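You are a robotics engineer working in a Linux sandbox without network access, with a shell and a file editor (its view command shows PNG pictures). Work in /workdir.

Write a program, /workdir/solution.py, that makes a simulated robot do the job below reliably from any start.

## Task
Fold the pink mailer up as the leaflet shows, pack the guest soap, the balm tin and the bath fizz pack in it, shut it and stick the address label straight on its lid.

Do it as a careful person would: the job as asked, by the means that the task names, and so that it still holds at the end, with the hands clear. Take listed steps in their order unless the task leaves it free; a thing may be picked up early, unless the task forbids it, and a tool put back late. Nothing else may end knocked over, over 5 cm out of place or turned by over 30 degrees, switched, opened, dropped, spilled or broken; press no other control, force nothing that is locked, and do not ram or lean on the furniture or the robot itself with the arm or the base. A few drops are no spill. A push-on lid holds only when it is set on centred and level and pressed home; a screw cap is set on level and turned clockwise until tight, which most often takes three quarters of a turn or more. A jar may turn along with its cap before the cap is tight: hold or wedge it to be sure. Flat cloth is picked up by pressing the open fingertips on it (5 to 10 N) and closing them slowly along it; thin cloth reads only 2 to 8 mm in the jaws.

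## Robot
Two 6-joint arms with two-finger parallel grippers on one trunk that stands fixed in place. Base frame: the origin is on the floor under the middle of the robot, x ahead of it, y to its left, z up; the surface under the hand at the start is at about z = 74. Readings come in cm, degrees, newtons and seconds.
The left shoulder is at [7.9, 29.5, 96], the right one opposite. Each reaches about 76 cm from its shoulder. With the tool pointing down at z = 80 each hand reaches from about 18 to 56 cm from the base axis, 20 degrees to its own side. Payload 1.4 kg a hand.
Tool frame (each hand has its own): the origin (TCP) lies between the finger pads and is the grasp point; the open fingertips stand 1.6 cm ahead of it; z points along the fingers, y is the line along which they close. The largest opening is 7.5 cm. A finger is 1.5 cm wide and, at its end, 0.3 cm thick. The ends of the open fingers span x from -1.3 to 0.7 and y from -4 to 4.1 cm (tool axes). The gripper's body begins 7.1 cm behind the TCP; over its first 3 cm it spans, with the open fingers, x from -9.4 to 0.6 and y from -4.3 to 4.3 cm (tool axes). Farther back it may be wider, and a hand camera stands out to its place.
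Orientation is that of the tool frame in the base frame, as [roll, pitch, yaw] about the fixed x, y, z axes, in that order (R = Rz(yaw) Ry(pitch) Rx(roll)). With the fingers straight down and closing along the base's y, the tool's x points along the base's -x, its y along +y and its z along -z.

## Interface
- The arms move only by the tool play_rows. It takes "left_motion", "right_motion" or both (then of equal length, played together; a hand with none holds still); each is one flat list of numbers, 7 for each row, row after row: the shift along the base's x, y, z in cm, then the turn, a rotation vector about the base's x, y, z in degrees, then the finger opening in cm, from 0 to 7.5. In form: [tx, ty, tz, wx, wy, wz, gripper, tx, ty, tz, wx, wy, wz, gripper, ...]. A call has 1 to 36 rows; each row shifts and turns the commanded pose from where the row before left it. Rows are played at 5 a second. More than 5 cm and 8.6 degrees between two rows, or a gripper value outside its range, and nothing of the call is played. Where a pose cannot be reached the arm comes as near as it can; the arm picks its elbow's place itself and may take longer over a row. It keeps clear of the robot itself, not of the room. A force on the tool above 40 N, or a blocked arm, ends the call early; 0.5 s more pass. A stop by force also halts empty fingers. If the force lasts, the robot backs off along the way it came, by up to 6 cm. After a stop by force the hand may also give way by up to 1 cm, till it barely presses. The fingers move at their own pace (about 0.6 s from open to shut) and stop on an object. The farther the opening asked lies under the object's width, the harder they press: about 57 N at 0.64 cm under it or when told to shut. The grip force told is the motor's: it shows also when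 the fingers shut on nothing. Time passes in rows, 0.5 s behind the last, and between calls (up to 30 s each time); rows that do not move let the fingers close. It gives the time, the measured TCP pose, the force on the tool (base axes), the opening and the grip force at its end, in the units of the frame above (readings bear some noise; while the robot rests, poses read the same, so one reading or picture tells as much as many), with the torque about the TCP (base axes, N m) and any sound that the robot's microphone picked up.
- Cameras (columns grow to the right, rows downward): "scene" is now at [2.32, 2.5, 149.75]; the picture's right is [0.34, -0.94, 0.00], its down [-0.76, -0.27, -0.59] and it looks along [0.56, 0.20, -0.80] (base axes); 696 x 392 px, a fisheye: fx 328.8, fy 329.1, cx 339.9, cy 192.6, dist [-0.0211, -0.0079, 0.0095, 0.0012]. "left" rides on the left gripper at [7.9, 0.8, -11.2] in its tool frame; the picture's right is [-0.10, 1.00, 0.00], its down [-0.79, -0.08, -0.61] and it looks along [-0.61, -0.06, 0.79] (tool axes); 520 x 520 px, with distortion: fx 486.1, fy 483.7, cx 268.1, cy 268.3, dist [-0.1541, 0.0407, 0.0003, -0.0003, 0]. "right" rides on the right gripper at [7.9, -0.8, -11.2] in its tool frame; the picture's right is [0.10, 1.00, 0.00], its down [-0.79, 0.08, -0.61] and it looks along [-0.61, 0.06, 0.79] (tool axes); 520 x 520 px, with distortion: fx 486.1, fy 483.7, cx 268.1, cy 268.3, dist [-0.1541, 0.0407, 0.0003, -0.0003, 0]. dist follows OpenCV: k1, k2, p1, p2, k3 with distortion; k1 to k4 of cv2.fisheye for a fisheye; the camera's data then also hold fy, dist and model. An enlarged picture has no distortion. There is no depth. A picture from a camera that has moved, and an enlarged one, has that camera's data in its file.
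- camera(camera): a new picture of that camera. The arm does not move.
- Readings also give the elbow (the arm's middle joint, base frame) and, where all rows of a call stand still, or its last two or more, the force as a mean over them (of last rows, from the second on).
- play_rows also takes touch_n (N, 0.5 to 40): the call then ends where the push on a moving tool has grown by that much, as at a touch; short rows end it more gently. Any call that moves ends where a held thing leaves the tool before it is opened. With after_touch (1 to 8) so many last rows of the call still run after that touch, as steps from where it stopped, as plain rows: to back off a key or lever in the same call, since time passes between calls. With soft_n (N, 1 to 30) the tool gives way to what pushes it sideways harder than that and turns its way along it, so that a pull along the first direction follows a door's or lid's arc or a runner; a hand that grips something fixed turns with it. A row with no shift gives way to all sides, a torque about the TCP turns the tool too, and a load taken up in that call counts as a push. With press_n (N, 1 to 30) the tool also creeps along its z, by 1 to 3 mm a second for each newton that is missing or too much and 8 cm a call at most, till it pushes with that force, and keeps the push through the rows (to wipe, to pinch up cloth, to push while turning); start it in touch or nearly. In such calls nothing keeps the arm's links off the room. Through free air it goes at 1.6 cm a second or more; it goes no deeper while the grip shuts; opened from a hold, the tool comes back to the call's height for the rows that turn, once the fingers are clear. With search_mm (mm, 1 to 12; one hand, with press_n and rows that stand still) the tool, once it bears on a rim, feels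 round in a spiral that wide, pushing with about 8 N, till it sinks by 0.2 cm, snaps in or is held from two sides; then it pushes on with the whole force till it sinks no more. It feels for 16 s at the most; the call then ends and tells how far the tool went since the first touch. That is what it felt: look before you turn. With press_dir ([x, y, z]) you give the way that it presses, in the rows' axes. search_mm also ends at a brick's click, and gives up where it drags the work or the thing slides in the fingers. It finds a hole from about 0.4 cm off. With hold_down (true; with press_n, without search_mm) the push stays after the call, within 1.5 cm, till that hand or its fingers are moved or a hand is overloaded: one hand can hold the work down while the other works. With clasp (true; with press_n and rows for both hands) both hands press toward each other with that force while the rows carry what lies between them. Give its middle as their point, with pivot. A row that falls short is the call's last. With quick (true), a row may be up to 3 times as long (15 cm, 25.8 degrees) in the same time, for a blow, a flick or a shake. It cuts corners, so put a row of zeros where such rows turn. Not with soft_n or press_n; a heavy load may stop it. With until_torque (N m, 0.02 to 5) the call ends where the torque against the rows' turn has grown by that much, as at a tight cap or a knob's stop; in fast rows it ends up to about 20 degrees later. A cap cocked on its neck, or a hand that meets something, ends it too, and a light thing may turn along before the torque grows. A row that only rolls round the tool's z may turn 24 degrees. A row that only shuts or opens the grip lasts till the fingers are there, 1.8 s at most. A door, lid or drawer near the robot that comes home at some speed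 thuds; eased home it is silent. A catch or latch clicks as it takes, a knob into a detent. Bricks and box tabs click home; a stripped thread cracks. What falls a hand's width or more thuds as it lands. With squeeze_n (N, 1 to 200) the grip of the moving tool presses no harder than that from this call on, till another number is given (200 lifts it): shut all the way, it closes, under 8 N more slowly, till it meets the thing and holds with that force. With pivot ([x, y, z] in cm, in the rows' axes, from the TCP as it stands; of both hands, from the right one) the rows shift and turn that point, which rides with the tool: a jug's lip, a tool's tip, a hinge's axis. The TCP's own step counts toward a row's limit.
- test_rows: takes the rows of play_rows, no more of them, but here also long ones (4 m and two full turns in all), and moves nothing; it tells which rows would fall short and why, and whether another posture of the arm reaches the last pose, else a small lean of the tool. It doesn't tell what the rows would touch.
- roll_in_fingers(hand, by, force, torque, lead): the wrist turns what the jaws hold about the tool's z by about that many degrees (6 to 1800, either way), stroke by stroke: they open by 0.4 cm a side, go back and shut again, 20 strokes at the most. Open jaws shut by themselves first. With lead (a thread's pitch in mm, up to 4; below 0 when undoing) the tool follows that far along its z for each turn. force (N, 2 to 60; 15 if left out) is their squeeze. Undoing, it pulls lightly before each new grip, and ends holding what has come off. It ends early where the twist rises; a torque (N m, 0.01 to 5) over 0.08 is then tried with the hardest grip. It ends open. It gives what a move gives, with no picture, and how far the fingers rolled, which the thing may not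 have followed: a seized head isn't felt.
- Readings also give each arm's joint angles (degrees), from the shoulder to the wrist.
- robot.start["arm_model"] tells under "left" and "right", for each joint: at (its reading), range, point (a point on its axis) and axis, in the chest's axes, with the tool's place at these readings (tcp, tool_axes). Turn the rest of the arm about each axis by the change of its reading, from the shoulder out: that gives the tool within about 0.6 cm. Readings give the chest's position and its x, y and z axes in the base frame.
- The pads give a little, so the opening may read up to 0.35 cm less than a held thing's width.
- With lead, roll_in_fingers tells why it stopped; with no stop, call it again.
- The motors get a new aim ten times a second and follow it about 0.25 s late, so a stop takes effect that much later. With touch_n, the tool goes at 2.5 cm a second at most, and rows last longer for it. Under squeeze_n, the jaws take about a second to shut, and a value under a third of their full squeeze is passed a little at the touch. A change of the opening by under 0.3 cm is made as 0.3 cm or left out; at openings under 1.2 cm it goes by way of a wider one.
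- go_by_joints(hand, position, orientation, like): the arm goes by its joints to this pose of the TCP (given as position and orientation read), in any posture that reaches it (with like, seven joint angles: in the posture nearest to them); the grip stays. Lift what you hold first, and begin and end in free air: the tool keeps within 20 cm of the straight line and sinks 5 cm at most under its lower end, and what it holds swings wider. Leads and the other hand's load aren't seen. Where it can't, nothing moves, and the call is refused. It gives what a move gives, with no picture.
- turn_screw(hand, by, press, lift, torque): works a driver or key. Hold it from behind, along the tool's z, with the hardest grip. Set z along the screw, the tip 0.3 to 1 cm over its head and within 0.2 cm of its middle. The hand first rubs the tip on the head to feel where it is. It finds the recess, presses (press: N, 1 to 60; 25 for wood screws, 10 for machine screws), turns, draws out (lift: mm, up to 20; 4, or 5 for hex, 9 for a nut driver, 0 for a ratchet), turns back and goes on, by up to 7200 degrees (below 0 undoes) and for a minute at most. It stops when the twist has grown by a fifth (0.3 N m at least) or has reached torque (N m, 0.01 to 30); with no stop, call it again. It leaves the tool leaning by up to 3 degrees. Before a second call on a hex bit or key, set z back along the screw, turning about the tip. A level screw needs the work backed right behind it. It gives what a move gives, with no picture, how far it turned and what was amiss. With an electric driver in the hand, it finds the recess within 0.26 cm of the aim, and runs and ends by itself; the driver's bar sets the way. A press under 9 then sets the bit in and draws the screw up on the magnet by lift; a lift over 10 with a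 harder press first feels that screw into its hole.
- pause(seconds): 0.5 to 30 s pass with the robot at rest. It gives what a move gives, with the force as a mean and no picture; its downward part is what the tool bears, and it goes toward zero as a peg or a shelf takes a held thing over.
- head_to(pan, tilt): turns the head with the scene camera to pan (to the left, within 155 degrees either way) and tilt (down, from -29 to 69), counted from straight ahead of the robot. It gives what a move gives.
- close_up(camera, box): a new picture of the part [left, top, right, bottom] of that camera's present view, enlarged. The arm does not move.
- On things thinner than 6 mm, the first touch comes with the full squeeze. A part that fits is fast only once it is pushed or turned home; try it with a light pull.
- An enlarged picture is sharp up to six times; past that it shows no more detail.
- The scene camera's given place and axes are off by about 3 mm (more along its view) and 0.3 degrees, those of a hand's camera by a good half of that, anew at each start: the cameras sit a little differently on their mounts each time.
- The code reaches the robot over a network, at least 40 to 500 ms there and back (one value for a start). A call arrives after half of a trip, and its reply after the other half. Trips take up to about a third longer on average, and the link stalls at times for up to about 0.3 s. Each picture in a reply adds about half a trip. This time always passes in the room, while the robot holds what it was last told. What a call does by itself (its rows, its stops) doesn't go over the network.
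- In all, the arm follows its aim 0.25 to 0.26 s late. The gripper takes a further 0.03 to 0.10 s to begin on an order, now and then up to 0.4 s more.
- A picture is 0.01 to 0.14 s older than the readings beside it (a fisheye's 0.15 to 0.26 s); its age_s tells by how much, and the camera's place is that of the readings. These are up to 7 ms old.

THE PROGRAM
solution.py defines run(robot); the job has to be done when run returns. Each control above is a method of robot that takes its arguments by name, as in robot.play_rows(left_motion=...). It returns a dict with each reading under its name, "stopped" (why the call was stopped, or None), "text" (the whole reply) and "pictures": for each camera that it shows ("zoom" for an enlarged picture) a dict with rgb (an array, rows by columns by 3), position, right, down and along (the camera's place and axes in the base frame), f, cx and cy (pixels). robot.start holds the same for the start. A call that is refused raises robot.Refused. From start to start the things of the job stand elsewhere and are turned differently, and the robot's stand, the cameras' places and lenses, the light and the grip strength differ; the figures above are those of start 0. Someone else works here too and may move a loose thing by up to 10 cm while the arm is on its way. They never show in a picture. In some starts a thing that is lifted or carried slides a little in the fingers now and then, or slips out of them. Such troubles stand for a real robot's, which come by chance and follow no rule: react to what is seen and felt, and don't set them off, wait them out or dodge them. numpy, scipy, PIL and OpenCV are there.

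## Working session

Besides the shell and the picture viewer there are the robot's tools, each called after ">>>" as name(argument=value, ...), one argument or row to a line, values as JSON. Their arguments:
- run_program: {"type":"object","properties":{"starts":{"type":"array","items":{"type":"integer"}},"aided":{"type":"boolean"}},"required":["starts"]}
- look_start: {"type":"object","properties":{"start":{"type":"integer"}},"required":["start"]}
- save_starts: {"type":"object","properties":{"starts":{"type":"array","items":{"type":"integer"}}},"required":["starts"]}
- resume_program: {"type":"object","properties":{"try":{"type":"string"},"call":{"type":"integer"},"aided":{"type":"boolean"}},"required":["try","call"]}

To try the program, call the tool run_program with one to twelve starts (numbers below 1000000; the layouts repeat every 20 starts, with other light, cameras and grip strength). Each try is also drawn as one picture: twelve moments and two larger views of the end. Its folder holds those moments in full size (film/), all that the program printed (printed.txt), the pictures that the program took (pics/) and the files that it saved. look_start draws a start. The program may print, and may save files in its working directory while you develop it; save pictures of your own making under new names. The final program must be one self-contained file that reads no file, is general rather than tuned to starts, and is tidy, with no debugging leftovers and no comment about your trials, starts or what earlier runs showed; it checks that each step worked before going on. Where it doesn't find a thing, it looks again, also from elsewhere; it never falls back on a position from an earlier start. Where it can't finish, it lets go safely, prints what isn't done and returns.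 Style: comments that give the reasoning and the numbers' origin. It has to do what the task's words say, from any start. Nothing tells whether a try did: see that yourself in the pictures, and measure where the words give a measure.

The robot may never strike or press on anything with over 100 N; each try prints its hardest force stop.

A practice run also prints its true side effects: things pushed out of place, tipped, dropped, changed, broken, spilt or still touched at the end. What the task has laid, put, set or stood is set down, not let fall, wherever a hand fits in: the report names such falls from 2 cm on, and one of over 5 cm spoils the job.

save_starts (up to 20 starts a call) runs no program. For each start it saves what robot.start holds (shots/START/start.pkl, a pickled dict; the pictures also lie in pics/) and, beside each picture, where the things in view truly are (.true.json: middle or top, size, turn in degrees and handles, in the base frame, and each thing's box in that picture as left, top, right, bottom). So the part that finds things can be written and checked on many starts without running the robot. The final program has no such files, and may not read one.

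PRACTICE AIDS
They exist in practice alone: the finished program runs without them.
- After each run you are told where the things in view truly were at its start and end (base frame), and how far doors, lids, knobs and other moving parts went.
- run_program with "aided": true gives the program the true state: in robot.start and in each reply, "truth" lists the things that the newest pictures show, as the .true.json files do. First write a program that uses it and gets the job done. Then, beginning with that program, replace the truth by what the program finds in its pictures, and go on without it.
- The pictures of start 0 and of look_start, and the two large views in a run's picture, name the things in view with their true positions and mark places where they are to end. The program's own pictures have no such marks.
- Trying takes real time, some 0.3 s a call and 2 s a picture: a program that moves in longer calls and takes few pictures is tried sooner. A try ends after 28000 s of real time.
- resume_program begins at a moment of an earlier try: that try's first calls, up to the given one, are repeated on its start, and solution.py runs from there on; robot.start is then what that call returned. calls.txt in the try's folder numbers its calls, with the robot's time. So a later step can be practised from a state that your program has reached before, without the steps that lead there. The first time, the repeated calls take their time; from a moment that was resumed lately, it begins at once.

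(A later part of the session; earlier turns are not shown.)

```bash
cd /workdir && cat dev/d_move.py dev/d_watch.py
```

```text
TIP = np.array([0, 0, 1.6])
OPEN = 7.5
STIFFNESS = np.radians([80, 80, 80, 10, 10, 10])


class Push:
    def __init__(self, force=(0, 0, 0), point=TIP):
        self.force, self.point = np.r_[force, np.subtract(point, TIP)], point


class Pace:
    def __init__(self, speed, swing=False):
        self.speed, self.swing = speed, swing


TRAVEL, CARRY, BRISK, STEADY, SLOW = Pace(22, swing=True), Pace(15, swing=True), Pace(12), Pace(6), Pace(3)


class Failed(Exception):
    pass


def tool(p, R, point=TIP):
    """The TCP pose that puts a point of the tool at p."""
    return pose(R, np.asarray(p, float) - R @ point)


def rows_needed(hand, a, b, speed):
    """At 5 rows a second, for fingertips that go at that speed (cm/s); no joint turns by more than 7 degrees a row."""
    way = np.linalg.norm(apply(fk(hand, b), TIP) - apply(fk(hand, a), TIP))
    return int(np.ceil(max(way / speed * 5, abs(b - a).max() / min(7, speed * 1.2)) - 1e-6))


def straight(hand, start, end, count):
    """Joint angles that take the fingertips along a straight line."""
    a, b = (fk(hand, q) @ pose(p=TIP) for q in (start, end))
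    line = np.linspace(start, end, count + 1)[1:]
    for k in range(count - 1):
        q, margin = ik(hand, blend(a, b, (k + 1) / count) @ pose(p=-TIP))
        if margin > 0 and abs(q - line[k]).max() < 45:
            line[k] = q
    return line


def slack(q, way):
    """How far the joints stand off their readings: shoulder and wrist sag with their level reach, and the unloaded joints have play."""
    upper, fore, hand = np.cos(np.radians([90 - q[1], q[1] + q[2] - 90 - FORE_BEND, q[1] + q[2] + q[3] - 90]))
    return np.array([0, 0.33 * upper + 0.2 * fore, 0, 1.4 * hand, 0, 0]) - way * (0.13, 0.1, 0, 0, 0.15, 0.13)


class Arm:
    spring, carried = np.zeros(6), ()

    def __init__(self, hand, reply):
        self.hand = hand
        self.sent = read_pose(hand, reply)
        self.q = ik(hand, self.sent)[0]
        self.grip = OPEN
        self.offset, self.stand, self.mount = np.zeros(6), np.eye(4), np.eye(4)
        self.way = np.zeros(6)
        self.friction = np.array([0.35, 1.5, 1.0, 1.0, 0.9, 0.65])
        self.bias = np.array([0, -0.3, 0.1, -0.2, 0, 0])
        self.push = Push().force
        self.note(reply)

    def note(self, reply):
        self.read = read_pose(self.hand, reply)
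        self.q_read = ik(self.hand, self.read)[0]
        self.width, self.joints = reply[self.hand + "_width"], list(reply[self.hand + "_joint angles"])

    def motors(self, q):
        """The readings at which the real arm puts its tool where the ideal one does at q."""
        q = ik(self.hand, inv(self.stand) @ fk(self.hand, q))[0]
        return q - self.offset - slack(q, self.way)

    @property
    def goal(self):
        return fk(self.hand, self.q)

    @property
    def now(self):
        return self.stand @ fk(self.hand, self.q_read + self.offset + slack(self.q_read, self.way))

    @property
    def parts(self):
        return arm_parts(self.hand, ik(self.hand, self.now)[0], self.width)

    @property
    def aimed_parts(self):
        """The arm as it is commanded: the robot checks that against itself, though a push keeps the real arm short of it."""
        return arm_parts(self.hand, self.motors(self.q) + self.yielding(self.q, self.push), self.grip)

    def load(self):
        """The force that the fingertip exerts, from how far the joints lag behind their aim."""
        lag = ik(self.hand, self.sent)[0] - self.q_read - self.bias - self.friction * self.way
        J = jacobian(self.hand, self.q_read, TIP + self.push[3:])[:3].T
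        return np.linalg.lstsq(J / (STIFFNESS * self.friction)[:, None], lag / self.friction, rcond=None)[0]

    def yielding(self, q, push):
        """By how many degrees the joints give way under a push."""
        return jacobian(self.hand, q, TIP + push[3:])[:3].T @ push[:3] / STIFFNESS

    def command(self, q, push):
        spring = self.yielding(q, push)
        turn = spring - self.spring if np.allclose(q, self.q) else q - self.q
        self.way = 0.5 * self.way if push[2] < -6 and np.allclose(turn, 0) else np.clip(self.way + turn / 0.15, -1, 1)
        self.q, self.push, self.spring = q, push, spring
        aimed = np.clip(self.motors(q) + self.bias + self.friction * self.way + spring, LOW + 0.3, HIGH - 0.3)
        return fk(self.hand, aimed)


class Rig:
    def __init__(self, robot):
        self.robot = robot
        self.arm = {hand: Arm(hand, robot.start) for hand in HANDS}
        self.table = 74.0
        self.scene_mount = np.eye(4)
        self.clicks, self.rolled = 0, ()
        self.box = self.board = self.head = self.holder = self.label_held = None
        self.angles, self.things, self.places, self.wood = dict.fromkeys(PANELS, 0.0), {}, {}, {}

    def call(self, name, **arguments):
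        try:
            reply = getattr(self.robot, name)(**arguments)
        except self.robot.Refused as why:
            raise Failed(f"{name} was refused: {why}") from why
        self.clicks += sum(line.count("click") for line in reply["text"].splitlines() if line.startswith("heard"))
        if "left_position" in reply:
            for arm in self.arm.values():
                arm.note(reply)
        return reply

    def sampled(self, hand, path, speed, swing):
        """Joint angles, opening and push, one for each row, along a path. Its items are poses, openings, pushes
        and paces; those in one tuple are reached together."""
        arm = self.arm[hand]
        q, grip, push, out = arm.q, arm.grip, arm.push, []
        for item in path:
            end, width, force, n = q, grip, push, 0
            for goal in item if isinstance(item, tuple) else [item]:
                if isinstance(goal, Pace):
                    speed, swing = goal.speed, goal.swing
                elif isinstance(goal, Push):
                    force = goal.force
                    n = max(n, 1, np.linalg.norm((force - push)[:3]) / 6)
                elif np.isscalar(goal):
                    width, n = goal, max(n, 1)
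                else:
                    end, margin = ik(hand, goal)
                    if margin < -2.5:
                        raise Failed(f"the {hand} hand cannot reach {goal[:3, 3].round(1)}")
            if swing and end is not q:
                corners = self.route(hand, q, end, max(grip, width))
                line = np.concatenate([np.linspace(a, b, rows_needed(hand, a, b, speed) + 1)[1:] for a, b in zip(corners, corners[1:])])
            else:
                line = straight(hand, q, end, max(int(np.ceil(n)), rows_needed(hand, q, end, speed)))
            for k, step in enumerate(line):
                t = (k + 1) / len(line)
                out.append((step, grip + t * (width - grip), push + t * (force - push)))
            q, grip, push = end, width, force
        return out

    def obstacles(self, hand):
        other = self.arm[OTHER[hand]]
        card = list(panel_bodies(self.box, self.angles).values()) if self.box is not None else []
        return [*TRUNK, block((0, 99), (-99, 99), (60, self.table)), *card, *self.things.values(), *arm_parts(other.hand, other.q, other.grip)]

    def route(self, hand, start, end, width):
        """Corners of a way through free air, in joint angles: the direct one, or ever wider detours till one is clear."""
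        fences, rng = Fences(self.obstacles(hand)), np.random.default_rng(0)

        def room(q):
            return fences.gaps(arm_parts(hand, q, width) + [apply(fk(hand, q), body) for body in self.arm[hand].carried])

        needed, best = np.minimum(2, np.minimum(room(start), room(end))) - 0.3, (-np.inf, None)
        for spread in np.r_[0, np.linspace(2, 14, 150)]:
            corners = [start, end]
            for t in sorted(rng.random(2)) if spread else ():
                via, margin = ik(hand, pose(p=spread * (rng.normal(size=3) * 0.6 + 0.5 * Z)) @ fk(hand, start + t * (end - start)))
                corners[-1:] = [via, end] if margin > 2 else [end]
            worst = np.inf
            for q in rng.permutation(np.concatenate([np.linspace(a, b, rows_needed(hand, a, b, 9) + 2) for a, b in zip(corners, corners[1:])])):
                worst = min(worst, (room(q) - needed).min())
                if worst < best[0]:
                    break
            else:
                best = worst, corners
                if worst >= 0:
                    break
        if best[0] < 0: print('   route', hand, round(spread, 1), round(best[0], 1))  #dev
        return best[1]

    def move(self, paths, speed=6.0, swing=False, rest=1, **options):
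        """Play paths ({hand: poses and openings}) together; speed is that of the fingertips in cm/s."""
        steps = {hand: self.sampled(hand, path, speed, swing) for hand, path in paths.items()}
        rows = []
        for k in range(max(map(len, steps.values())) + rest):
            rows.append({})
            for hand, step in steps.items():
                arm = self.arm[hand]
                q, arm.grip, push = step[min(k, len(step) - 1)]
                rows[-1][hand] = arm.command(q, push), arm.grip * (arm.grip >= 1.2)
            self.dev_check({hand: (0, T) for hand, (T, _) in rows[-1].items()})  #dev
        self.play(rows, **options)

    def short_steps(self, rows):
        """The rows, with others put between them where a step is over the limit of 5 cm or 8.6 degrees."""
        before, out = {hand: arm.sent for hand, arm in self.arm.items()}, []
        for row in rows:
            parts = 1 + int(max((np.linalg.norm(between(before[hand], T).reshape(2, 3), axis=1) / (4.9, 8.5)).max() for hand, (T, _) in row.items()))
            out += [{hand: (blend(before[hand], T, (n + 1) / parts), width) for hand, (T, width) in row.items()} for n in range(parts)]
            before = {hand: T for hand, (T, _) in row.items()}
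        return out

    def play(self, rows, **options):
        """Send rows ({hand: (commanded pose, opening)}). A call that ends early leaves the commanded poses unknown, so they are set anew."""
        while rows:
            rows = self.short_steps(rows)
            count = -(-len(rows) // -(-len(rows) // 36))
            motions = {hand + "_motion": [] for hand in rows[0]}
            for row in rows[:count]:
                for hand, (T, width) in row.items():
                    motions[hand + "_motion"] += [*between(self.arm[hand].sent, T).tolist(), float(width)]
                    self.arm[hand].sent = T
            reply = self.call("play_rows", **motions, **options)
            short = re.search(r"\(row (\d+): ([^;]*); short by ([\d.]+) cm", reply["text"])
            gave = re.search(r"stopped in row (\d+).*the held thing left", reply["text"])
            if short and not reply["stopped"] and "meet" not in short[2] and float(short[3]) < 0.3:
                count = int(short[1])
                for hand, (T, _) in rows[count - 1].items():
                    self.command_anew(hand, T)
            elif reply["stopped"] or "out of reach" in reply["text"]:
                wanted = {hand: (arm.sent, arm.grip) for hand, arm in self.arm.items()}
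                for hand, arm in self.arm.items():
                    self.command_anew(hand, arm.read)
                if not gave or any(len(arm.carried) for arm in self.arm.values()):
                    for arm in self.arm.values():
                        arm.q, arm.way, arm.push = ik(arm.hand, arm.now)[0], np.zeros(6), Push().force
                    raise Failed("a move ended early: " + str(reply["stopped"] or short and short[2]))
                # A flap that gives way between the jaws is taken for a dropped thing: carry on from that row.
                count = min(count, int(gave[1]))
                self.play([wanted | rows[count - 1]])
            rows = rows[count:]

    def command_anew(self, hand, T):
        arm = self.arm[hand]
        arm.sent = T
        try:
            self.call("go_by_joints", hand=hand, position=T[:3, 3].tolist(), like=arm.joints,
                      orientation=Rot.from_matrix(T[:3, :3]).as_euler("xyz", degrees=True).tolist())
        except Failed:
            arm.sent = arm.read

    def go(self, hand, *path, **how):
        self.move({hand: path}, **how)

    def zoom(self, middle, radius):
        """An enlarged scene picture of a ball of that radius."""
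        spokes = np.array([self.scene.T[:3, k] * s for k in (0, 1) for s in (1, -1)])
        px = self.scene.project(np.asarray(middle) + radius * spokes)
        size = np.array(self.scene.rgb.shape[1::-1])
        box = np.r_[np.clip(px.min(0), 0, size - 20), np.clip(px.max(0), 20, size)]
        view = View(self.call("close_up", camera="scene", box=[int(b) for b in box])["pictures"]["zoom"])
        view.T = view.T @ self.scene_mount
        return view

    def overview(self, pan=0, tilt=58):
        if self.head != (pan, tilt):
            self.head = pan, tilt
            self.call("head_to", pan=pan, tilt=tilt)
            self.call("pause", seconds=0.5)
        self.scene = View(self.call("camera", camera="scene")["pictures"]["scene"])
        self.scene.T = self.scene.T @ self.scene_mount
        return self.scene

    def hand_view(self, hand):
        arm = self.arm[hand]
        view = View(self.call("camera", camera=hand)["pictures"][hand])
        view.on_tool = inv(arm.read) @ view.T
        view.T = arm.now @ view.on_tool @ arm.mount
        return view

    def park(self, *hands):
        places = {hand: pose(aim(SIDE[hand] * 40, 0), (25, SIDE[hand] * 46, 98)) for hand in hands}
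        paths = {hand: [T] for hand, T in places.items() if not np.allclose(T, self.arm[hand].goal)}
        if paths:
            self.move(paths, speed=20, swing=True)

    def calibrate(self):
        self.park(*HANDS)
        self.scene_mount = np.eye(4)
        for pan, tilt in ((0, 58), (15, 50), (-15, 50), (0, 66)):
            blank = search_blank(self.overview(pan, tilt), self.table)
            if blank is not None:
                break
        else:
            raise Failed("the mailer was not found")
        view = self.zoom(apply(blank, (6, 0, 0)), 24)
        above = Sighting(view, inv(view.T) @ blank, (25, 12, 6, 4, 3))
        self.wood, sights = {"scene": above.wood}, []
        for hand, arm in self.arm.items():
            s, lags = SIDE[hand], []
            middle = apply(blank, (3, 0, 0))
            bearing = np.degrees(np.arctan2(middle[1] - 30 * s, middle[0] - 6))
            for turn, tilt, roll, distance in ((0, 20, 85, 32), (-50, 35, 100, 26), (-30, 12, 20, 31), (0, 5, -10, 26), (40, 30, -110, 31), (-40, 30, -50, 27)):
                R = aim(bearing + s * turn, tilt, s * roll)
                T = tool(middle, R, np.array([7.9, 0, -11.2]) + distance * np.array([-0.61, 0, 0.79]))
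                T[2, 3] = max(T[2, 3], self.table + 11)
                T[0, 3] = max(T[0, 3], 33)
                while ik(hand, T)[1] < 6 and ik(hand, T)[0][2] < 70:
                    T[:3, 3] -= rot(Z, bearing) @ X
                if ik(hand, T)[1] < 3:
                    continue
                self.go(hand, T, speed=20, swing=True, rest=3)
                view = self.hand_view(hand)
                sight = Sighting(view, inv(view.T) @ blank, (60, 40, 25, 15, 8, 5, 4))
                lags.append((arm.way, ik(hand, arm.sent)[0] - arm.q_read))
                print(hand, sight.good, len(sight.points), arm.q.round())  #dev
                if sight.good:
                    sights.append((arm, arm.q_read, arm.way, view.on_tool, sight))
                    blank = self.adjust(blank, above, sights)
                    self.wood[hand] = sight.wood
            way, lag = np.array(lags).transpose(1, 2, 0)
            for j in range(6):
                A = np.r_[np.c_[np.ones(way.shape[1]), way[j]], np.eye(2)]
                arm.bias[j], arm.friction[j] = np.linalg.lstsq(A, np.r_[lag[j], arm.bias[j], arm.friction[j]], rcond=None)[0]
            self.park(hand)
        self.box = blank
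        self.overview()
        return self.look() < 1.5 and all(sum(sight[0] is arm for sight in sights) >= 3 for arm in self.arm.values())

    def adjust(self, blank, above, sights):
        def weights(sight):
            return np.linalg.cholesky(np.linalg.inv(np.linalg.inv(sight.information) + np.diag(np.repeat((0.04, 0.08), 3) ** 2))).T

        def offset(A, B):
            D = inv(A) @ B
            return np.r_[D[:3, 3], rotvec(D[:3, :3])]

        def adopt(x):
            for arm, y in zip(self.arm.values(), x[10:].reshape(2, -1)):
                shoulder = pose(p=(6, 30 * SIDE[arm.hand], 96))
                arm.offset, arm.mount, arm.stand = y[:6], nudge(y[6:12]), shoulder @ nudge(np.r_[y[12:], 0]) @ inv(shoulder)
            self.table, self.scene_mount = 74 + x[2], nudge(x[4:10])
            return level(blank[0, 3] + x[0], blank[1, 3] + x[1], self.table, yaw_of(blank) + x[3])

        def misfit(x):
            place = adopt(x)
            cameras = [above.view.T @ self.scene_mount]
            cameras += [arm.stand @ fk(arm.hand, q + arm.offset + slack(q, way)) @ on_tool @ arm.mount for arm, q, way, on_tool, _ in sights]
            errors = np.concatenate([W @ offset(sight.blank, inv(camera) @ place) for camera, (sight, W) in zip(cameras, weighted)])
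            return np.r_[x / spread, errors / (1 + (errors / 3) ** 2) ** 0.25]

        per_arm = [0.6, 0.35, 0.2, 1.7, 1.6, 2.2] + [0.17, 0.17, 0.25] + [0.13] * 3 + [0.43] * 3 + [0.7] * 2
        spread = np.array([3, 3, 0.1, 5] + [0.25, 0.25, 0.4] + [0.25] * 3 + 2 * per_arm)
        weighted = [(sight, weights(sight)) for sight in [above] + [sight[-1] for sight in sights]]
        fit = least_squares(misfit, 0 * spread, x_scale=spread, ftol=1e-4)
        self.dev_fit = fit.x, fit.fun[44:].std()  #dev
        return adopt(fit.x)


class Watch(Rig):
    """Keeps track of the mailer (box, angles), of the things to handle (places) and of all that is in the way (things)."""

    def hiding(self):
        return [part for arm in self.arm.values() for part in arm.parts]

    def look(self, *loose):
        """Find the mailer anew, with the angles of the loose panels. Gives how far it is from where it was expected."""
        expected = self.box
        for radius in (21, 21, 40, 21):
            likeness = Likeness(self.zoom(apply(self.box, (4, 0, 3)), radius), self.wood["scene"], self.hiding())
            before, (self.box, angles) = self.box, likeness.fit(self.box, self.angles, loose)
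            if radius < 30 and apart(before, self.box) < 6 and likeness.share(self.box, angles) > 0.6:
                self.angles = angles
                return apart(expected, self.box)
        raise Failed("the mailer is not to be seen")

    def approach(self, hand, *path):
        """Bring a hand near the mailer. Unless the other one holds it, someone may have moved it meanwhile."""
        self.go(hand, TRAVEL, *path, rest=0)
        if self.arm[OTHER[hand]].goal[2, 3] > self.table + 20 and self.look() > 1.5:
            raise Failed("the mailer has been moved")

    def support(self, name, place):
        """The height of what a thing lies on at that place."""
        if name == LABEL:
            return self.table + 7.5
        if self.board is None or within(self.board, place, 11.5, 6):
            return self.table + 0.8
        return self.table + CARD * within(self.box, place, 5.6, 8.8)

    def note(self, name, place):
        self.places[name] = place
        self.things["feeder" if name == LABEL else name] = apply(place, FEEDER if name == LABEL else BODIES[name])
        return place

    def find(self, name):
        """Look for a thing where it was last, then all over the table, then with the head turned."""
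        def guesses():
            if name in self.places:
                yield self.places[name]
            high = 0.7 * BODIES[name][:, 2].max()
            for pan, tilt in ((0, 58), (25, 52), (-25, 52), (0, 67), (0, 58)):
                for guess in candidates(self.overview(pan, tilt), self.wood["scene"], name, self.table + (7.5 if name == LABEL else 0.8) + high):
                    yield guess

        for guess in guesses():
            view = self.zoom(guess[:3, 3], 9)
            guess = level(*guess[:2, 3], self.support(name, guess), yaw_of(guess))
            place, share = match_thing(view, self.wood["scene"], name, guess, (0, 60, 120), hiding=self.hiding())
            if share > (0.65 if name == LABEL else 0.35):
                return self.note(name, place)
        raise Failed(f"the {name} is not to be seen")

    def seen_at(self, camera, name, expected):
        """Where a camera sees a thing near its expected place, if it does. What the hand's own camera sees is free of the arm's errors."""
        if camera == "scene":
            place, share = match_thing(self.zoom(expected[:3, 3], 9), self.wood[camera], name, expected, hiding=self.hiding())
        else:
            view = self.hand_view(camera)
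            nearer = [apply(self.places[gift], BODIES[gift]) for gift in GIFTS
                      if gift != name and 3 < (inv(view.T) @ self.places[gift])[2, 3] < (inv(view.T) @ expected)[2, 3] - 1]
            place, share = match_thing(view, self.wood[camera], name, expected, near=True, hiding=self.arm[camera].parts[:4] + nearer)
        if share > 0.35 and np.linalg.norm((place - expected)[:3, 3] / (3, 3, 1.2)) < 1:
            return pose(expected[:3, :3], place[:3, 3]) if name == TIN else place

    def confirm(self, camera, name, expected):
        place = self.seen_at(camera, name, expected)
        if place is None:
            raise Failed(f"the {name} is not where it should be")
        return place

    def survey(self):
        """Find the gifts, the label, and strip by strip the near edge of whatever stands at the back of the table."""
        x, y = np.meshgrid(np.arange(40, 85, 0.5), np.arange(-42, 58, 0.5), indexing="ij")
        soap, fizz, tin, _ = (self.find(name)[:3, 3] for name in BODIES)
        self.board = level(*np.median([soap, fizz, tin], axis=0)[:2], self.table, np.degrees(np.arctan2(*(soap - fizz)[1::-1])))
        self.things["board"] = apply(self.board, BOARD)
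        view = self.zoom((55, 0, self.table), 58)
        known = cv2.dilate(shadow(view, self.things.values()), np.ones((17, 17)))
        clutter = (colours(view.rgb, self.wood["scene"])["clutter"] > known).astype(np.uint8)
        clutter = cv2.morphologyEx(view.from_above(x, y, self.table, clutter), cv2.MORPH_OPEN, np.ones((3, 3)))
        for k in range(0, x.shape[1], 8):
            if (rows := np.flatnonzero(clutter[:, k:k + 8].any(1))).size:
                self.things[f"clutter {k}"] = np.array([(x[rows[0], 0] + back, y[0, k] + left, self.table + up)
                                                        for back, up in ((0, 0), (0, 2), (3, 7), (16, 27), (20, 0)) for left in (0, 4)])
```

```bash
cd /workdir && cat dev/z_dev.py dev/exp.py; cat dry.py; cat D S P Q ed.py
```

```text
import pickle, os, time, json, copy
np.set_printoptions(precision=2, suppress=True, linewidth=220)
_print = print; DEBUG = os.environ.get('DBG')
def print(*a):
    with open('log.txt', 'a') as f: _print(*a, file=f)
SHORT = {'front wall': 'F', 'back wall': 'B', 'lid': 'Lid', 'left outer wall': 'Lo', 'left wall top': 'Lt', 'left inner wall': 'Li', 'right outer wall': 'Ro', 'right wall top': 'Rt', 'right inner wall': 'Ri',
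         'left front ear': 'LFe', 'left back ear': 'LBe', 'right front ear': 'RFe', 'right back ear': 'RBe', 'left lid wing': 'Lw', 'right lid wing': 'Rw'}
KNOWN = ('stops so far', 'time', 'left_', 'right_', 'chest', 'head', 'right joints', 'left joints', 'taken')
STUFF=[np.array([(x,y,z) for x,y in((27,-30),(38,-25),(62,-25),(62,-55),(27,-55)) for z in(74,81.5)]), block((28,66),(23,52),(74,77.2))]
gaps=lambda a,b: Fences(b).gaps(a)
def pname(n): return n[12:].replace(' wall', '').replace('lid wing', 'wing').replace(' flap', '')
JOB = [None]
def record(kind, view, **d):
    j = JOB[0]
    if j is None: return
    jpg = cv2.imencode('.jpg', view.rgb.astype(np.uint8)[..., ::-1], [cv2.IMWRITE_JPEG_QUALITY, 96, cv2.IMWRITE_JPEG_SAMPLING_FACTOR, cv2.IMWRITE_JPEG_SAMPLING_FACTOR_444])[1]
    with open('seen.pkl', 'ab') as f: pickle.dump(d | dict(kind=kind, n=j.ncall, stage=j.stage, jpg=jpg, view={k: v for k, v in view.__dict__.items() if k != 'rgb'}, truth=j.truth, box=j.box, angles=dict(j.angles), loose=getattr(j, 'loose', ()), table=j.table, e0=getattr(j, 'e0', None)), f)
_init, _match = Likeness.__init__, match_thing
def _rec_init(self, view, wood, hiding): record('look', view, wood=wood, hiding=hiding); _init(self, view, wood, hiding)
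Likeness.__init__ = _rec_init
def match_thing(view, wood, name, guess, *a, **k):
    r = _match(view, wood, name, guess, *a, **k); record('thing', view, wood=wood, name=name, guess=guess, a=a, k=k, result=r); return r
class Dev(Job):
    ncall = 0; truth = {}; verbose = False; t = 0
    def call(self, name, **kw):
        r = Job.call(self, name, **kw)
        self.last = {k: v for k, v in r.items() if 'gripper' in k} or getattr(self, 'last', {}); self.ncall += 1; self.t = r.get('time', self.t)
        if r.get('truth'): self.truth = self.truth | {t['name']: t | {'at': self.ncall} for t in r['truth']}
        extra = [l for l in r['text'].split('\n') if not l.startswith(KNOWN) and 'of its own' not in l]
        if extra: print('   !!', self.ncall, extra)
        if name in ('close_up', 'camera'):
            with open('truths.jsonl', 'a') as f: f.write(json.dumps([self.ncall, sorted(os.listdir('pics'))[-1], r.get('truth')]) + '\n')
        if name == 'play_rows':
            with open('arms.pkl', 'ab') as f: pickle.dump((self.ncall, {h: dict(a.__dict__) for h, a in self.arm.items()}, getattr(self, 'box', None), {k: v for k, v in self.__dict__.items() if k in ('angles', 'holder', 'rolled', 'places', 'things', 'clicks', 'taken', 'in_hand')}), f)
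            moved = [h for h in HANDS if h + '_motion' in kw]
            if self.verbose == 'own': self.call('camera', camera=moved[0])
            if self.verbose == 'other': self.call('camera', camera=OTHER[moved[0]])
            if self.verbose == 'zoom': self.zoom(apply(self.arm[moved[0]].now, TIP), 12)
            if self.verbose: self.show(moved)
        return r
    worst = {}
    def dev_check(self, hands):
        P = {h: arm_parts(h, a.q, a.grip) for h, a in self.arm.items()}
        def note(k, g):
            if g.min() < self.worst.get(k, (99,))[0]: self.worst[k] = (round(float(g.min()), 1), [int(i) for i in np.unravel_index(g.argmin(), g.shape)], self.ncall + 1)
        note('hands', gaps(P['left'], P['right']))
        C = {h: arm_parts(h, ik(h, hands[h][1] if h in hands else a.sent)[0], a.grip) for h, a in self.arm.items()}
        note('cmd hands', gaps(C['left'], C['right']))
        for h in hands:
            q = self.arm[h].q
            note('cmd trunk', gaps(C[h], TRUNK)[:, 0])
            note('trunk', gaps(P[h], TRUNK)[:, 0]); note('table', np.array([p[:, 2].min() - 74 + 9 * (k < 4) for k, p in enumerate(P[h])]))
            if self.box is not None: note('card', gaps(P[h], list(panel_bodies(self.box, self.angles).values())) + 9 * (np.arange(len(P[h])) < 2)[:, None])
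            note('stuff', gaps(P[h], list(self.things.values()) or TRUNK))
            note('joint', np.minimum(q - LOW, HIGH - q))
    def show(self, hands=(), tag=''):
        s = f'{self.ncall} {tag}'
        for h in hands:
            a = self.arm[h]; Bi = inv(self.box)
            P = TIP + a.push[3:]; p = apply(Bi @ a.now, P)
            s += f' {h[0]}{p.round(1)} e{(p - apply(Bi @ a.goal, P)).round(1)} r{(self.box[:3, :3].T @ between(a.goal, a.now)[3:]).round().astype(int)} f{(self.box[:3, :3].T @ a.load()).round(1)} w{a.width:.1f}/{self.last[h + "_gripper_force"]:.0f}'
        m = self.truth.get('pink mailer'); b = ''
        if m: b += f" box{apply(inv(self.box), m['centre']).round(1)} {m['yaw'] + 90 - yaw_of(self.box):.0f}/{m['tilt']}"
        b += ' ' + ' '.join(f"{SHORT.get(n[12:], n[12:])}{'=' if t.get('at') == self.ncall else '~'}{t['now']:.0f}" for n, t in sorted(self.truth.items()) if abs(t.get('now', 0)) > 2.5)
        t = self.truth.get('address label')
        if t and t['at'] == self.ncall and t['centre'][2] != 81.5: b += f" label{t['centre']} {t['yaw'] + 90}/{t['tilt']} {t['foot_top_z']}"
        for n in GIFTS:
            t = self.truth.get(n); p = t and apply(inv(self.true_box()), t['centre'])
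            if t and t['at'] == self.ncall and (abs(p[1]) < 9 or p[2] > 3) and not self.angles['left wing'] > 9: b += f" {n.split()[1]}{p.round(1)}/{t['tilt']}"
        if tag or b != getattr(self, 'shown', ''): s += b
        self.shown = b
        print(' '.join(s.split()))
    def true_box(self):
        m = self.truth['pink mailer']; return level(*m['centre'][:2], self.table, m['yaw'] + 90)
    def look(self, *loose):
        self.loose = loose; far = Job.look(self, *loose)
        if 'pink mailer' in self.truth:
            e = between(self.true_box(), self.box)[[0, 1, 5]]; self.e0 = getattr(self, 'e0', e)
            bad = [f"{k}:{t['now']:.0f}>{self.angles[k]:.0f}" for n, t in self.truth.items() if (k := pname(n)) in PANELS and t['at'] == self.ncall and abs(t['now'] - self.angles[k]) > (5 if k in loose else 14)]
            if bad or np.linalg.norm((e - self.e0) / (1, 1, 4)) > .55: print('   SEE', self.ncall, (e - self.e0).round(1), *bad)
            self.show(tag='@ ' + sorted(os.listdir('pics'))[-1][:3])
        else: print(self.ncall, '@', sorted(os.listdir('pics'))[-1][:3], f'box{self.box[:2, 3].round(1)} {yaw_of(self.box):.0f}', *(f"{''.join(w[0] for w in k.title().split())}={self.angles[k]:.0f}" for k in PANELS if self.angles[k]))
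        return far
    def seen_at(self, hand, name, expected):
        T = Job.seen_at(self, hand, name, expected); print('   confirm', self.ncall, name.split()[1], T if T is None else between(expected, T)[[0, 1, 2, 5]].round(1)); return T
    def snap(self, tag='', radius=19):
        self.zoom(apply(self.box, (2, 0, 4)), radius); self.show(tag='@' + tag + ' ' + sorted(os.listdir('pics'))[-1][:3])
    def save(self, tag):
        pickle.dump({k: v for k, v in self.__dict__.items() if k not in ('robot', 'arm', 'scene')} | {'_arm': {h: a.__dict__ for h, a in self.arm.items()}, '_scene': self.scene.__dict__}, open(f'ck_{tag}.pkl', 'wb'))
        print(f'== {tag} done: call {self.ncall} t {self.t}'); self.worst.clear()
    def load(self, f):
        d = pickle.load(open(f, 'rb'))
        for h, a in d.pop('_arm').items(): self.arm[h].__dict__.update(a); self.arm[h].push = np.r_[self.arm[h].push, 0, 0, 0][:6]
        self.scene = View.__new__(View); self.scene.__dict__.update(d.pop('_scene'))
        self.__dict__.update(d)
        if hasattr(self.arm['left'], 'give'):
            from types import SimpleNamespace as NS
            c = pickle.load(open('/workdir/cal.pkl', 'rb'))[int(re.search(r'start(\d+)', f)[1])]
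            for a in self.arm.values(): del a.give
            D = self.adjust(c['blank'], NS(**c['above'], view=NS(T=c['above']['T'])), [(self.arm[h], q, w, o, NS(**s)) for h, q, w, o, s in c['sights']]) @ inv(c['blank'])
            self.box = D @ self.box; self.places = {k: D @ T for k, T in self.places.items()}; self.__dict__.pop('e0', 0)
            for h, a in self.arm.items(): a.q = ik(h, a.now)[0]

def run(robot):
    j = JOB[0] = Dev(robot)
    if RESUME: j.load('/workdir/runs/' + RESUME)
    try:
        for st in STAGES:
            name, *args = st.split(':'); j.stage = st
            globals()[name](j, *args) if name.startswith('x_') else getattr(j, name)(*args)
            j.save(st.replace(':', '_'))
    except Exception:
        import traceback; L = traceback.format_exc().splitlines(); print(L[-1], *[l.split()[-1] for l in L if l.startswith('  File')][1:])
        j.snap('fail')
    robot.head_to(pan=150, tilt=0)

VS = {}
def V(value, lo, hi):
    import sys; f = sys._getframe(1)
    return VS.setdefault((f.f_code.co_name, f.f_lineno, f.f_lasti), [value, lo, hi])[0]
def x_v(j,how=True): j.verbose=how
def x_q(j): j.verbose=False
def x_peek(j,hand='right',u=3,v=8,z=3,head=80,tilt=30,dist=28):
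    R=aim(float(head),float(tilt),0)
    j.go(hand,TRAVEL,tool(apply(j.box,(float(u),float(v),float(z))),R,np.array([7.9,0,-11.2])+float(dist)*np.array([-.61,0,.79])),rest=2)
    j.call('camera',camera=hand)
def x_cam(j,hand): j.call('camera',camera=hand)
def x_top(j,hand='right',v=8.3):
    R=jaws(180,35); s=SIDE[hand]; p=fingertip(R,X,0)
    T=j.at((0,s*float(v),5.55),R,p); c=j.clicks
    j.go(hand,BRISK,raised(T,1.5),0,0,SLOW,T)
    for f in (5,12,18,23,28,33):
        j.go(hand,SLOW,(T,Push(-f*Z,p)),rest=2)
        if j.clicks>c+1: break
    j.call('camera',camera=hand); j.call('camera',camera=OTHER[hand])
    j.let_go(hand)
def x_park(j): j.park(*HANDS); j.look()
def x_set(j,x,y,yaw=0): j.box=level(float(x),float(y),74,float(yaw))
def x_g(j,k,v): globals()[k]=float(v)
def x_label(j):
    j.park(*HANDS); j.overview(-40,50); j.zoom((50.7,-42.9,81),9); t=j.truth['address label']; print(t); print([(n,t) for n,t in j.truth.items() if 'pink' not in n and n not in GIFTS and n!='address label'])
    c=np.array(t['centre'])
    for p,R in (((43,-36,86),jaws(90,50)),((44,-44,86),jaws(190,55))):
        j.go('right',TRAVEL,tool(p,R),rest=2); j.call('camera',camera='right')
def x_wait(j,n=5,dt=2):
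    for _ in range(int(n)): j.call('pause',seconds=float(dt)); j.snap('wait',14)
def x_take(j):
    j.box=level(44,0,j.table,28); j.angles.update({k:90 for k in PANELS})
    g=label_grip(-1, -45)
    j.verbose='own'; j.take_label(g,72); j.verbose='zoom'
    j.go('right', CARRY, raised(j.box@LABEL_SPOT,12)@pitched(g,14), rest=3)
    j.seen_at('scene',LABEL,j.arm['right'].now @ inv(g)@about((-1.5, 0, 0), Y, 7))
def x_shut(j,x=45,y=-3): j.box=level(float(x),float(y),j.table,0); j.angles.update({k:90 for k in PANELS}); [j.things.pop(g,0) for g in GIFTS]
"""dry.py "stages" [x y yaw ...] : reach and clearances without the simulator"""
import sys,glob
src=''.join(open(f).read() for f in sorted(glob.glob('/workdir/dev/[a-z]_*.py'))+['/workdir/dev/exp.py'])
exec(src)
print=_print
class R0: start=pickle.load(open('/workdir/shots/5/start.pkl','rb'))
class Dry(Dev):
    dry=True
    def call(self,name,**kw):
        self.ncall+=1; self.clicks+=1
        if name=='play_rows': self.t+=.7+len(kw.get('left_motion',kw.get('right_motion')))/35
        for a in self.arm.values(): a.q_read=a.q; a.width=6.7 if a.grip==0 and a.push[2]<-10 else a.grip
        return {'stopped':None,'text':''}
    def snap(self,*a,**k): pass
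    def expect(self,*a): pass
    def check_lid(self): self.park("left"); self.go("left", TRAVEL, (self.at((0, 14, 9), jaws(90, 42)), OPEN)); self.park("left")
    def look(self,*a,**k): return 0
    def find(self,name): return self.places[name]
    def seen_at(self,hand,name,expected): return expected
    def grasp(self,hand,what,a,b,**k): self.go(hand,a)
    def survey(self):
        for name in BODIES:
            t=self.truth[name]; self.note(name,level(*t['centre'][:2],81.5 if name==LABEL else 74.8,t['yaw']+90*('soap' in name or name==LABEL)))
        a,b=(self.places[n][:3,3] for n in ('guest soap','bath fizz pack'))
        self.things['board']=apply(level(*(a+b)[:2]/2,74,np.degrees(np.arctan2(*(a-b)[1::-1]))),BOARD)
        if self.start==2: self.things|={f'clutter {k}':np.array([(x+back,y+left,74+up) for back,up in ((0,0),(0,2),(3,7),(16,27),(20,0)) for left in (0,4)]) for k,(x,y) in enumerate(((68.5,-4),(68,-8),(69,-12),(71,-16)))}
        if os.path.exists(f:=f'/workdir/shots/{self.start%20}/survey.pkl'): d=pickle.load(open(f,'rb')); self.things,self.places=d['things'],d['places']
    def labelled(self): self.nl=getattr(self,"nl",0)+1; return self.nl>1
    def zoom(self,*a): pass
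    def overview(self,*a): pass
    def show(self,*a,**k): pass
def truth_of(s):
    out={}
    for f in glob.glob(f'/workdir/shots/{s}/pics/*.true.json'):
        d=json.load(open(f)); out|={t['name']:t for t in (d if isinstance(d,list) else d.get('things',d))}
    out.setdefault('address label',{'centre':[38,-46,81.5],'yaw':-80}); return out
ALL="survey back_ears front walls pack_all wings lid label"
def dry(stages,start,quiet=False):
    j=Dry(R0); j.park(*HANDS); j.truth=truth_of(start); j.box=j.true_box(); j.start=start; stages=stages.replace('ALL',ALL)
    if CK: j.load('/workdir/runs/'+CK)
    j.worst.clear(); out=[]
    for st in stages.split():
        name,*args=st.split(':'); j.stage=st
        try: globals()[name](j,*args) if name.startswith('x_') else getattr(j,name)(*args)
        except Failed as e: out.append(f'{st} FAILED {e}'); break
        out.append(f'{st} t={j.t:.0f} '+' '.join(f'{k}={v[0]}{v[1]}@{v[2]}' for k,v in j.worst.items() if v[0]<{'joint':10,'cmd hands':2,'hands':2.5,'table':2,'card':1,'stuff':2}.get(k,4.5))); j.worst.clear()
    print(start,'\n   '.join(out[-1:] if quiet else out))
CK=None
if __name__=='__main__':
    if sys.argv[-1].endswith('.pkl'): CK=sys.argv.pop()
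    for k in sys.argv[2:] or [11]: dry(sys.argv[1],int(k),len(sys.argv)>3)
#!/bin/bash
# D "stages" starts... : planner choices
cd /workdir; export OMP_NUM_THREADS=1; st="$1"; shift
echo "$@" | tr ' ' '\n' | xargs -P2 -I{} sh -c "python3 dry.py '$st' {} 2>&1 | grep -E 'best|route|FAILED|Error|could not' | tr -d \"\\n'\" | sed -E 's/np.int64//g; s/([0-9]\\.[0-9])[0-9]+/\\1/g; s/ +/ /g; s/^/{}:/; s/$/\n/'"
#!/usr/bin/env python3
# S run-prefix : events of a batch; angles at the ends of stages
import sys,re,glob
for d in sorted(glob.glob(f'/workdir/runs/{sys.argv[1]}*')):
    old={}; new={}; out=['#### '+d.split('/')[-1]]
    for l in open(d+'/log.txt'):
        l=l.strip()
        if re.match(r'\d+ @',l): new={k:int(v) for k,v in re.findall(r'(\w+)[=~](-?\d+)',l)}; n=l.split()[0]
        elif re.match(r'\d+ [lr]\[|(left|right) True|nominal|best|confirm|== x_|.*heard: click, click',l): pass
        elif l.startswith('=='):
            out.append(f"<{l.split()[1]} {l.split()[4]} "+' '.join(f'{k}{v}' for k,v in new.items() if abs(v-old.get(k,0))>4 and k[-1] not in 'oit')+'>'); old=new
        else: out.append('\n  '+re.sub(r'[~^]{4,} ?|np.int64| \(the readings.*','',l)[:170]+'\n')
    print(' '.join(out).replace('\n \n','\n').replace(' >','>'))
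#!/bin/bash
# P run from to [cols width step] : log lines of calls from..to; montage of the pictures among them
cd /workdir; d=runs/$1; python3 - "$@" <<'F'
import sys,re,json,subprocess
d='runs/'+sys.argv[1]; a,b=int(sys.argv[2]),int(sys.argv[3]); old={}
for l in open(d+'/log.txt'):
    m=re.match(r'\s*(?:!! |SEE |confirm )?(\d+) ',l)
    new={k:int(v) for k,v in re.findall(r' (\w+)[=~](-?\d+)',l)}
    if m and a<=int(m[1])<=b:
        l=re.sub(r' (\w+)[=~](-?\d+)',lambda x:x[0] if abs(int(x[2])-old.get(x[1],0))>1 else '',l.rstrip()); print(re.sub(r' r\[[-0-9 ]+\]','',l)[:220])
    if new: old=new
fs=[d+'/pics/'+j[1] for j in map(json.loads,open(d+'/truths.jsonl')) if a<=j[0]<=b]
if len(sys.argv)>4: subprocess.run(['python3','mont.py','pics/m.png',sys.argv[4],sys.argv[5],*[f.replace('.json','.png') for f in fs[::int((sys.argv[6:] or [1])[0])]]])
F
#!/bin/bash
# Q run pattern before after : log slice around the first match
cd /workdir; n=$(grep -n "$2" runs/$1/log.txt | sed -n "${5:-1}p" | cut -d: -f1); c=$(head -$n runs/$1/log.txt | grep -oE '^[0-9]+ ' | tail -1); echo "--- $1 $c $(head -$n runs/$1/log.txt | grep -oE ' (B|F)[=~][0-9]+' | tail -2 | tr -d '\n')"; ./P $1 $((c-$3)) $((c+$4)) | sed -E 's/ box\[[^]]*\] -?[0-9]+\/0//' | cut -c1-170
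class F:
    def __init__(s,p): s.p=p if '/' in p or p.endswith('.py') else __import__('glob').glob(f'/workdir/dev/{p}*.py')[0]; s.s=open(s.p).read()
    def cut(s,a,b,new):
        i=s.s.index(a); k=s.s.index(b,i+1) if b else len(s.s); s.s=s.s[:i]+new+s.s[k:]; return s.save()
    def sub(s,a,b):
        assert a in s.s, a; s.s=s.s.replace(a,b); return s.save()
    def save(s): open(s.p,'w').write(s.s); return s
```

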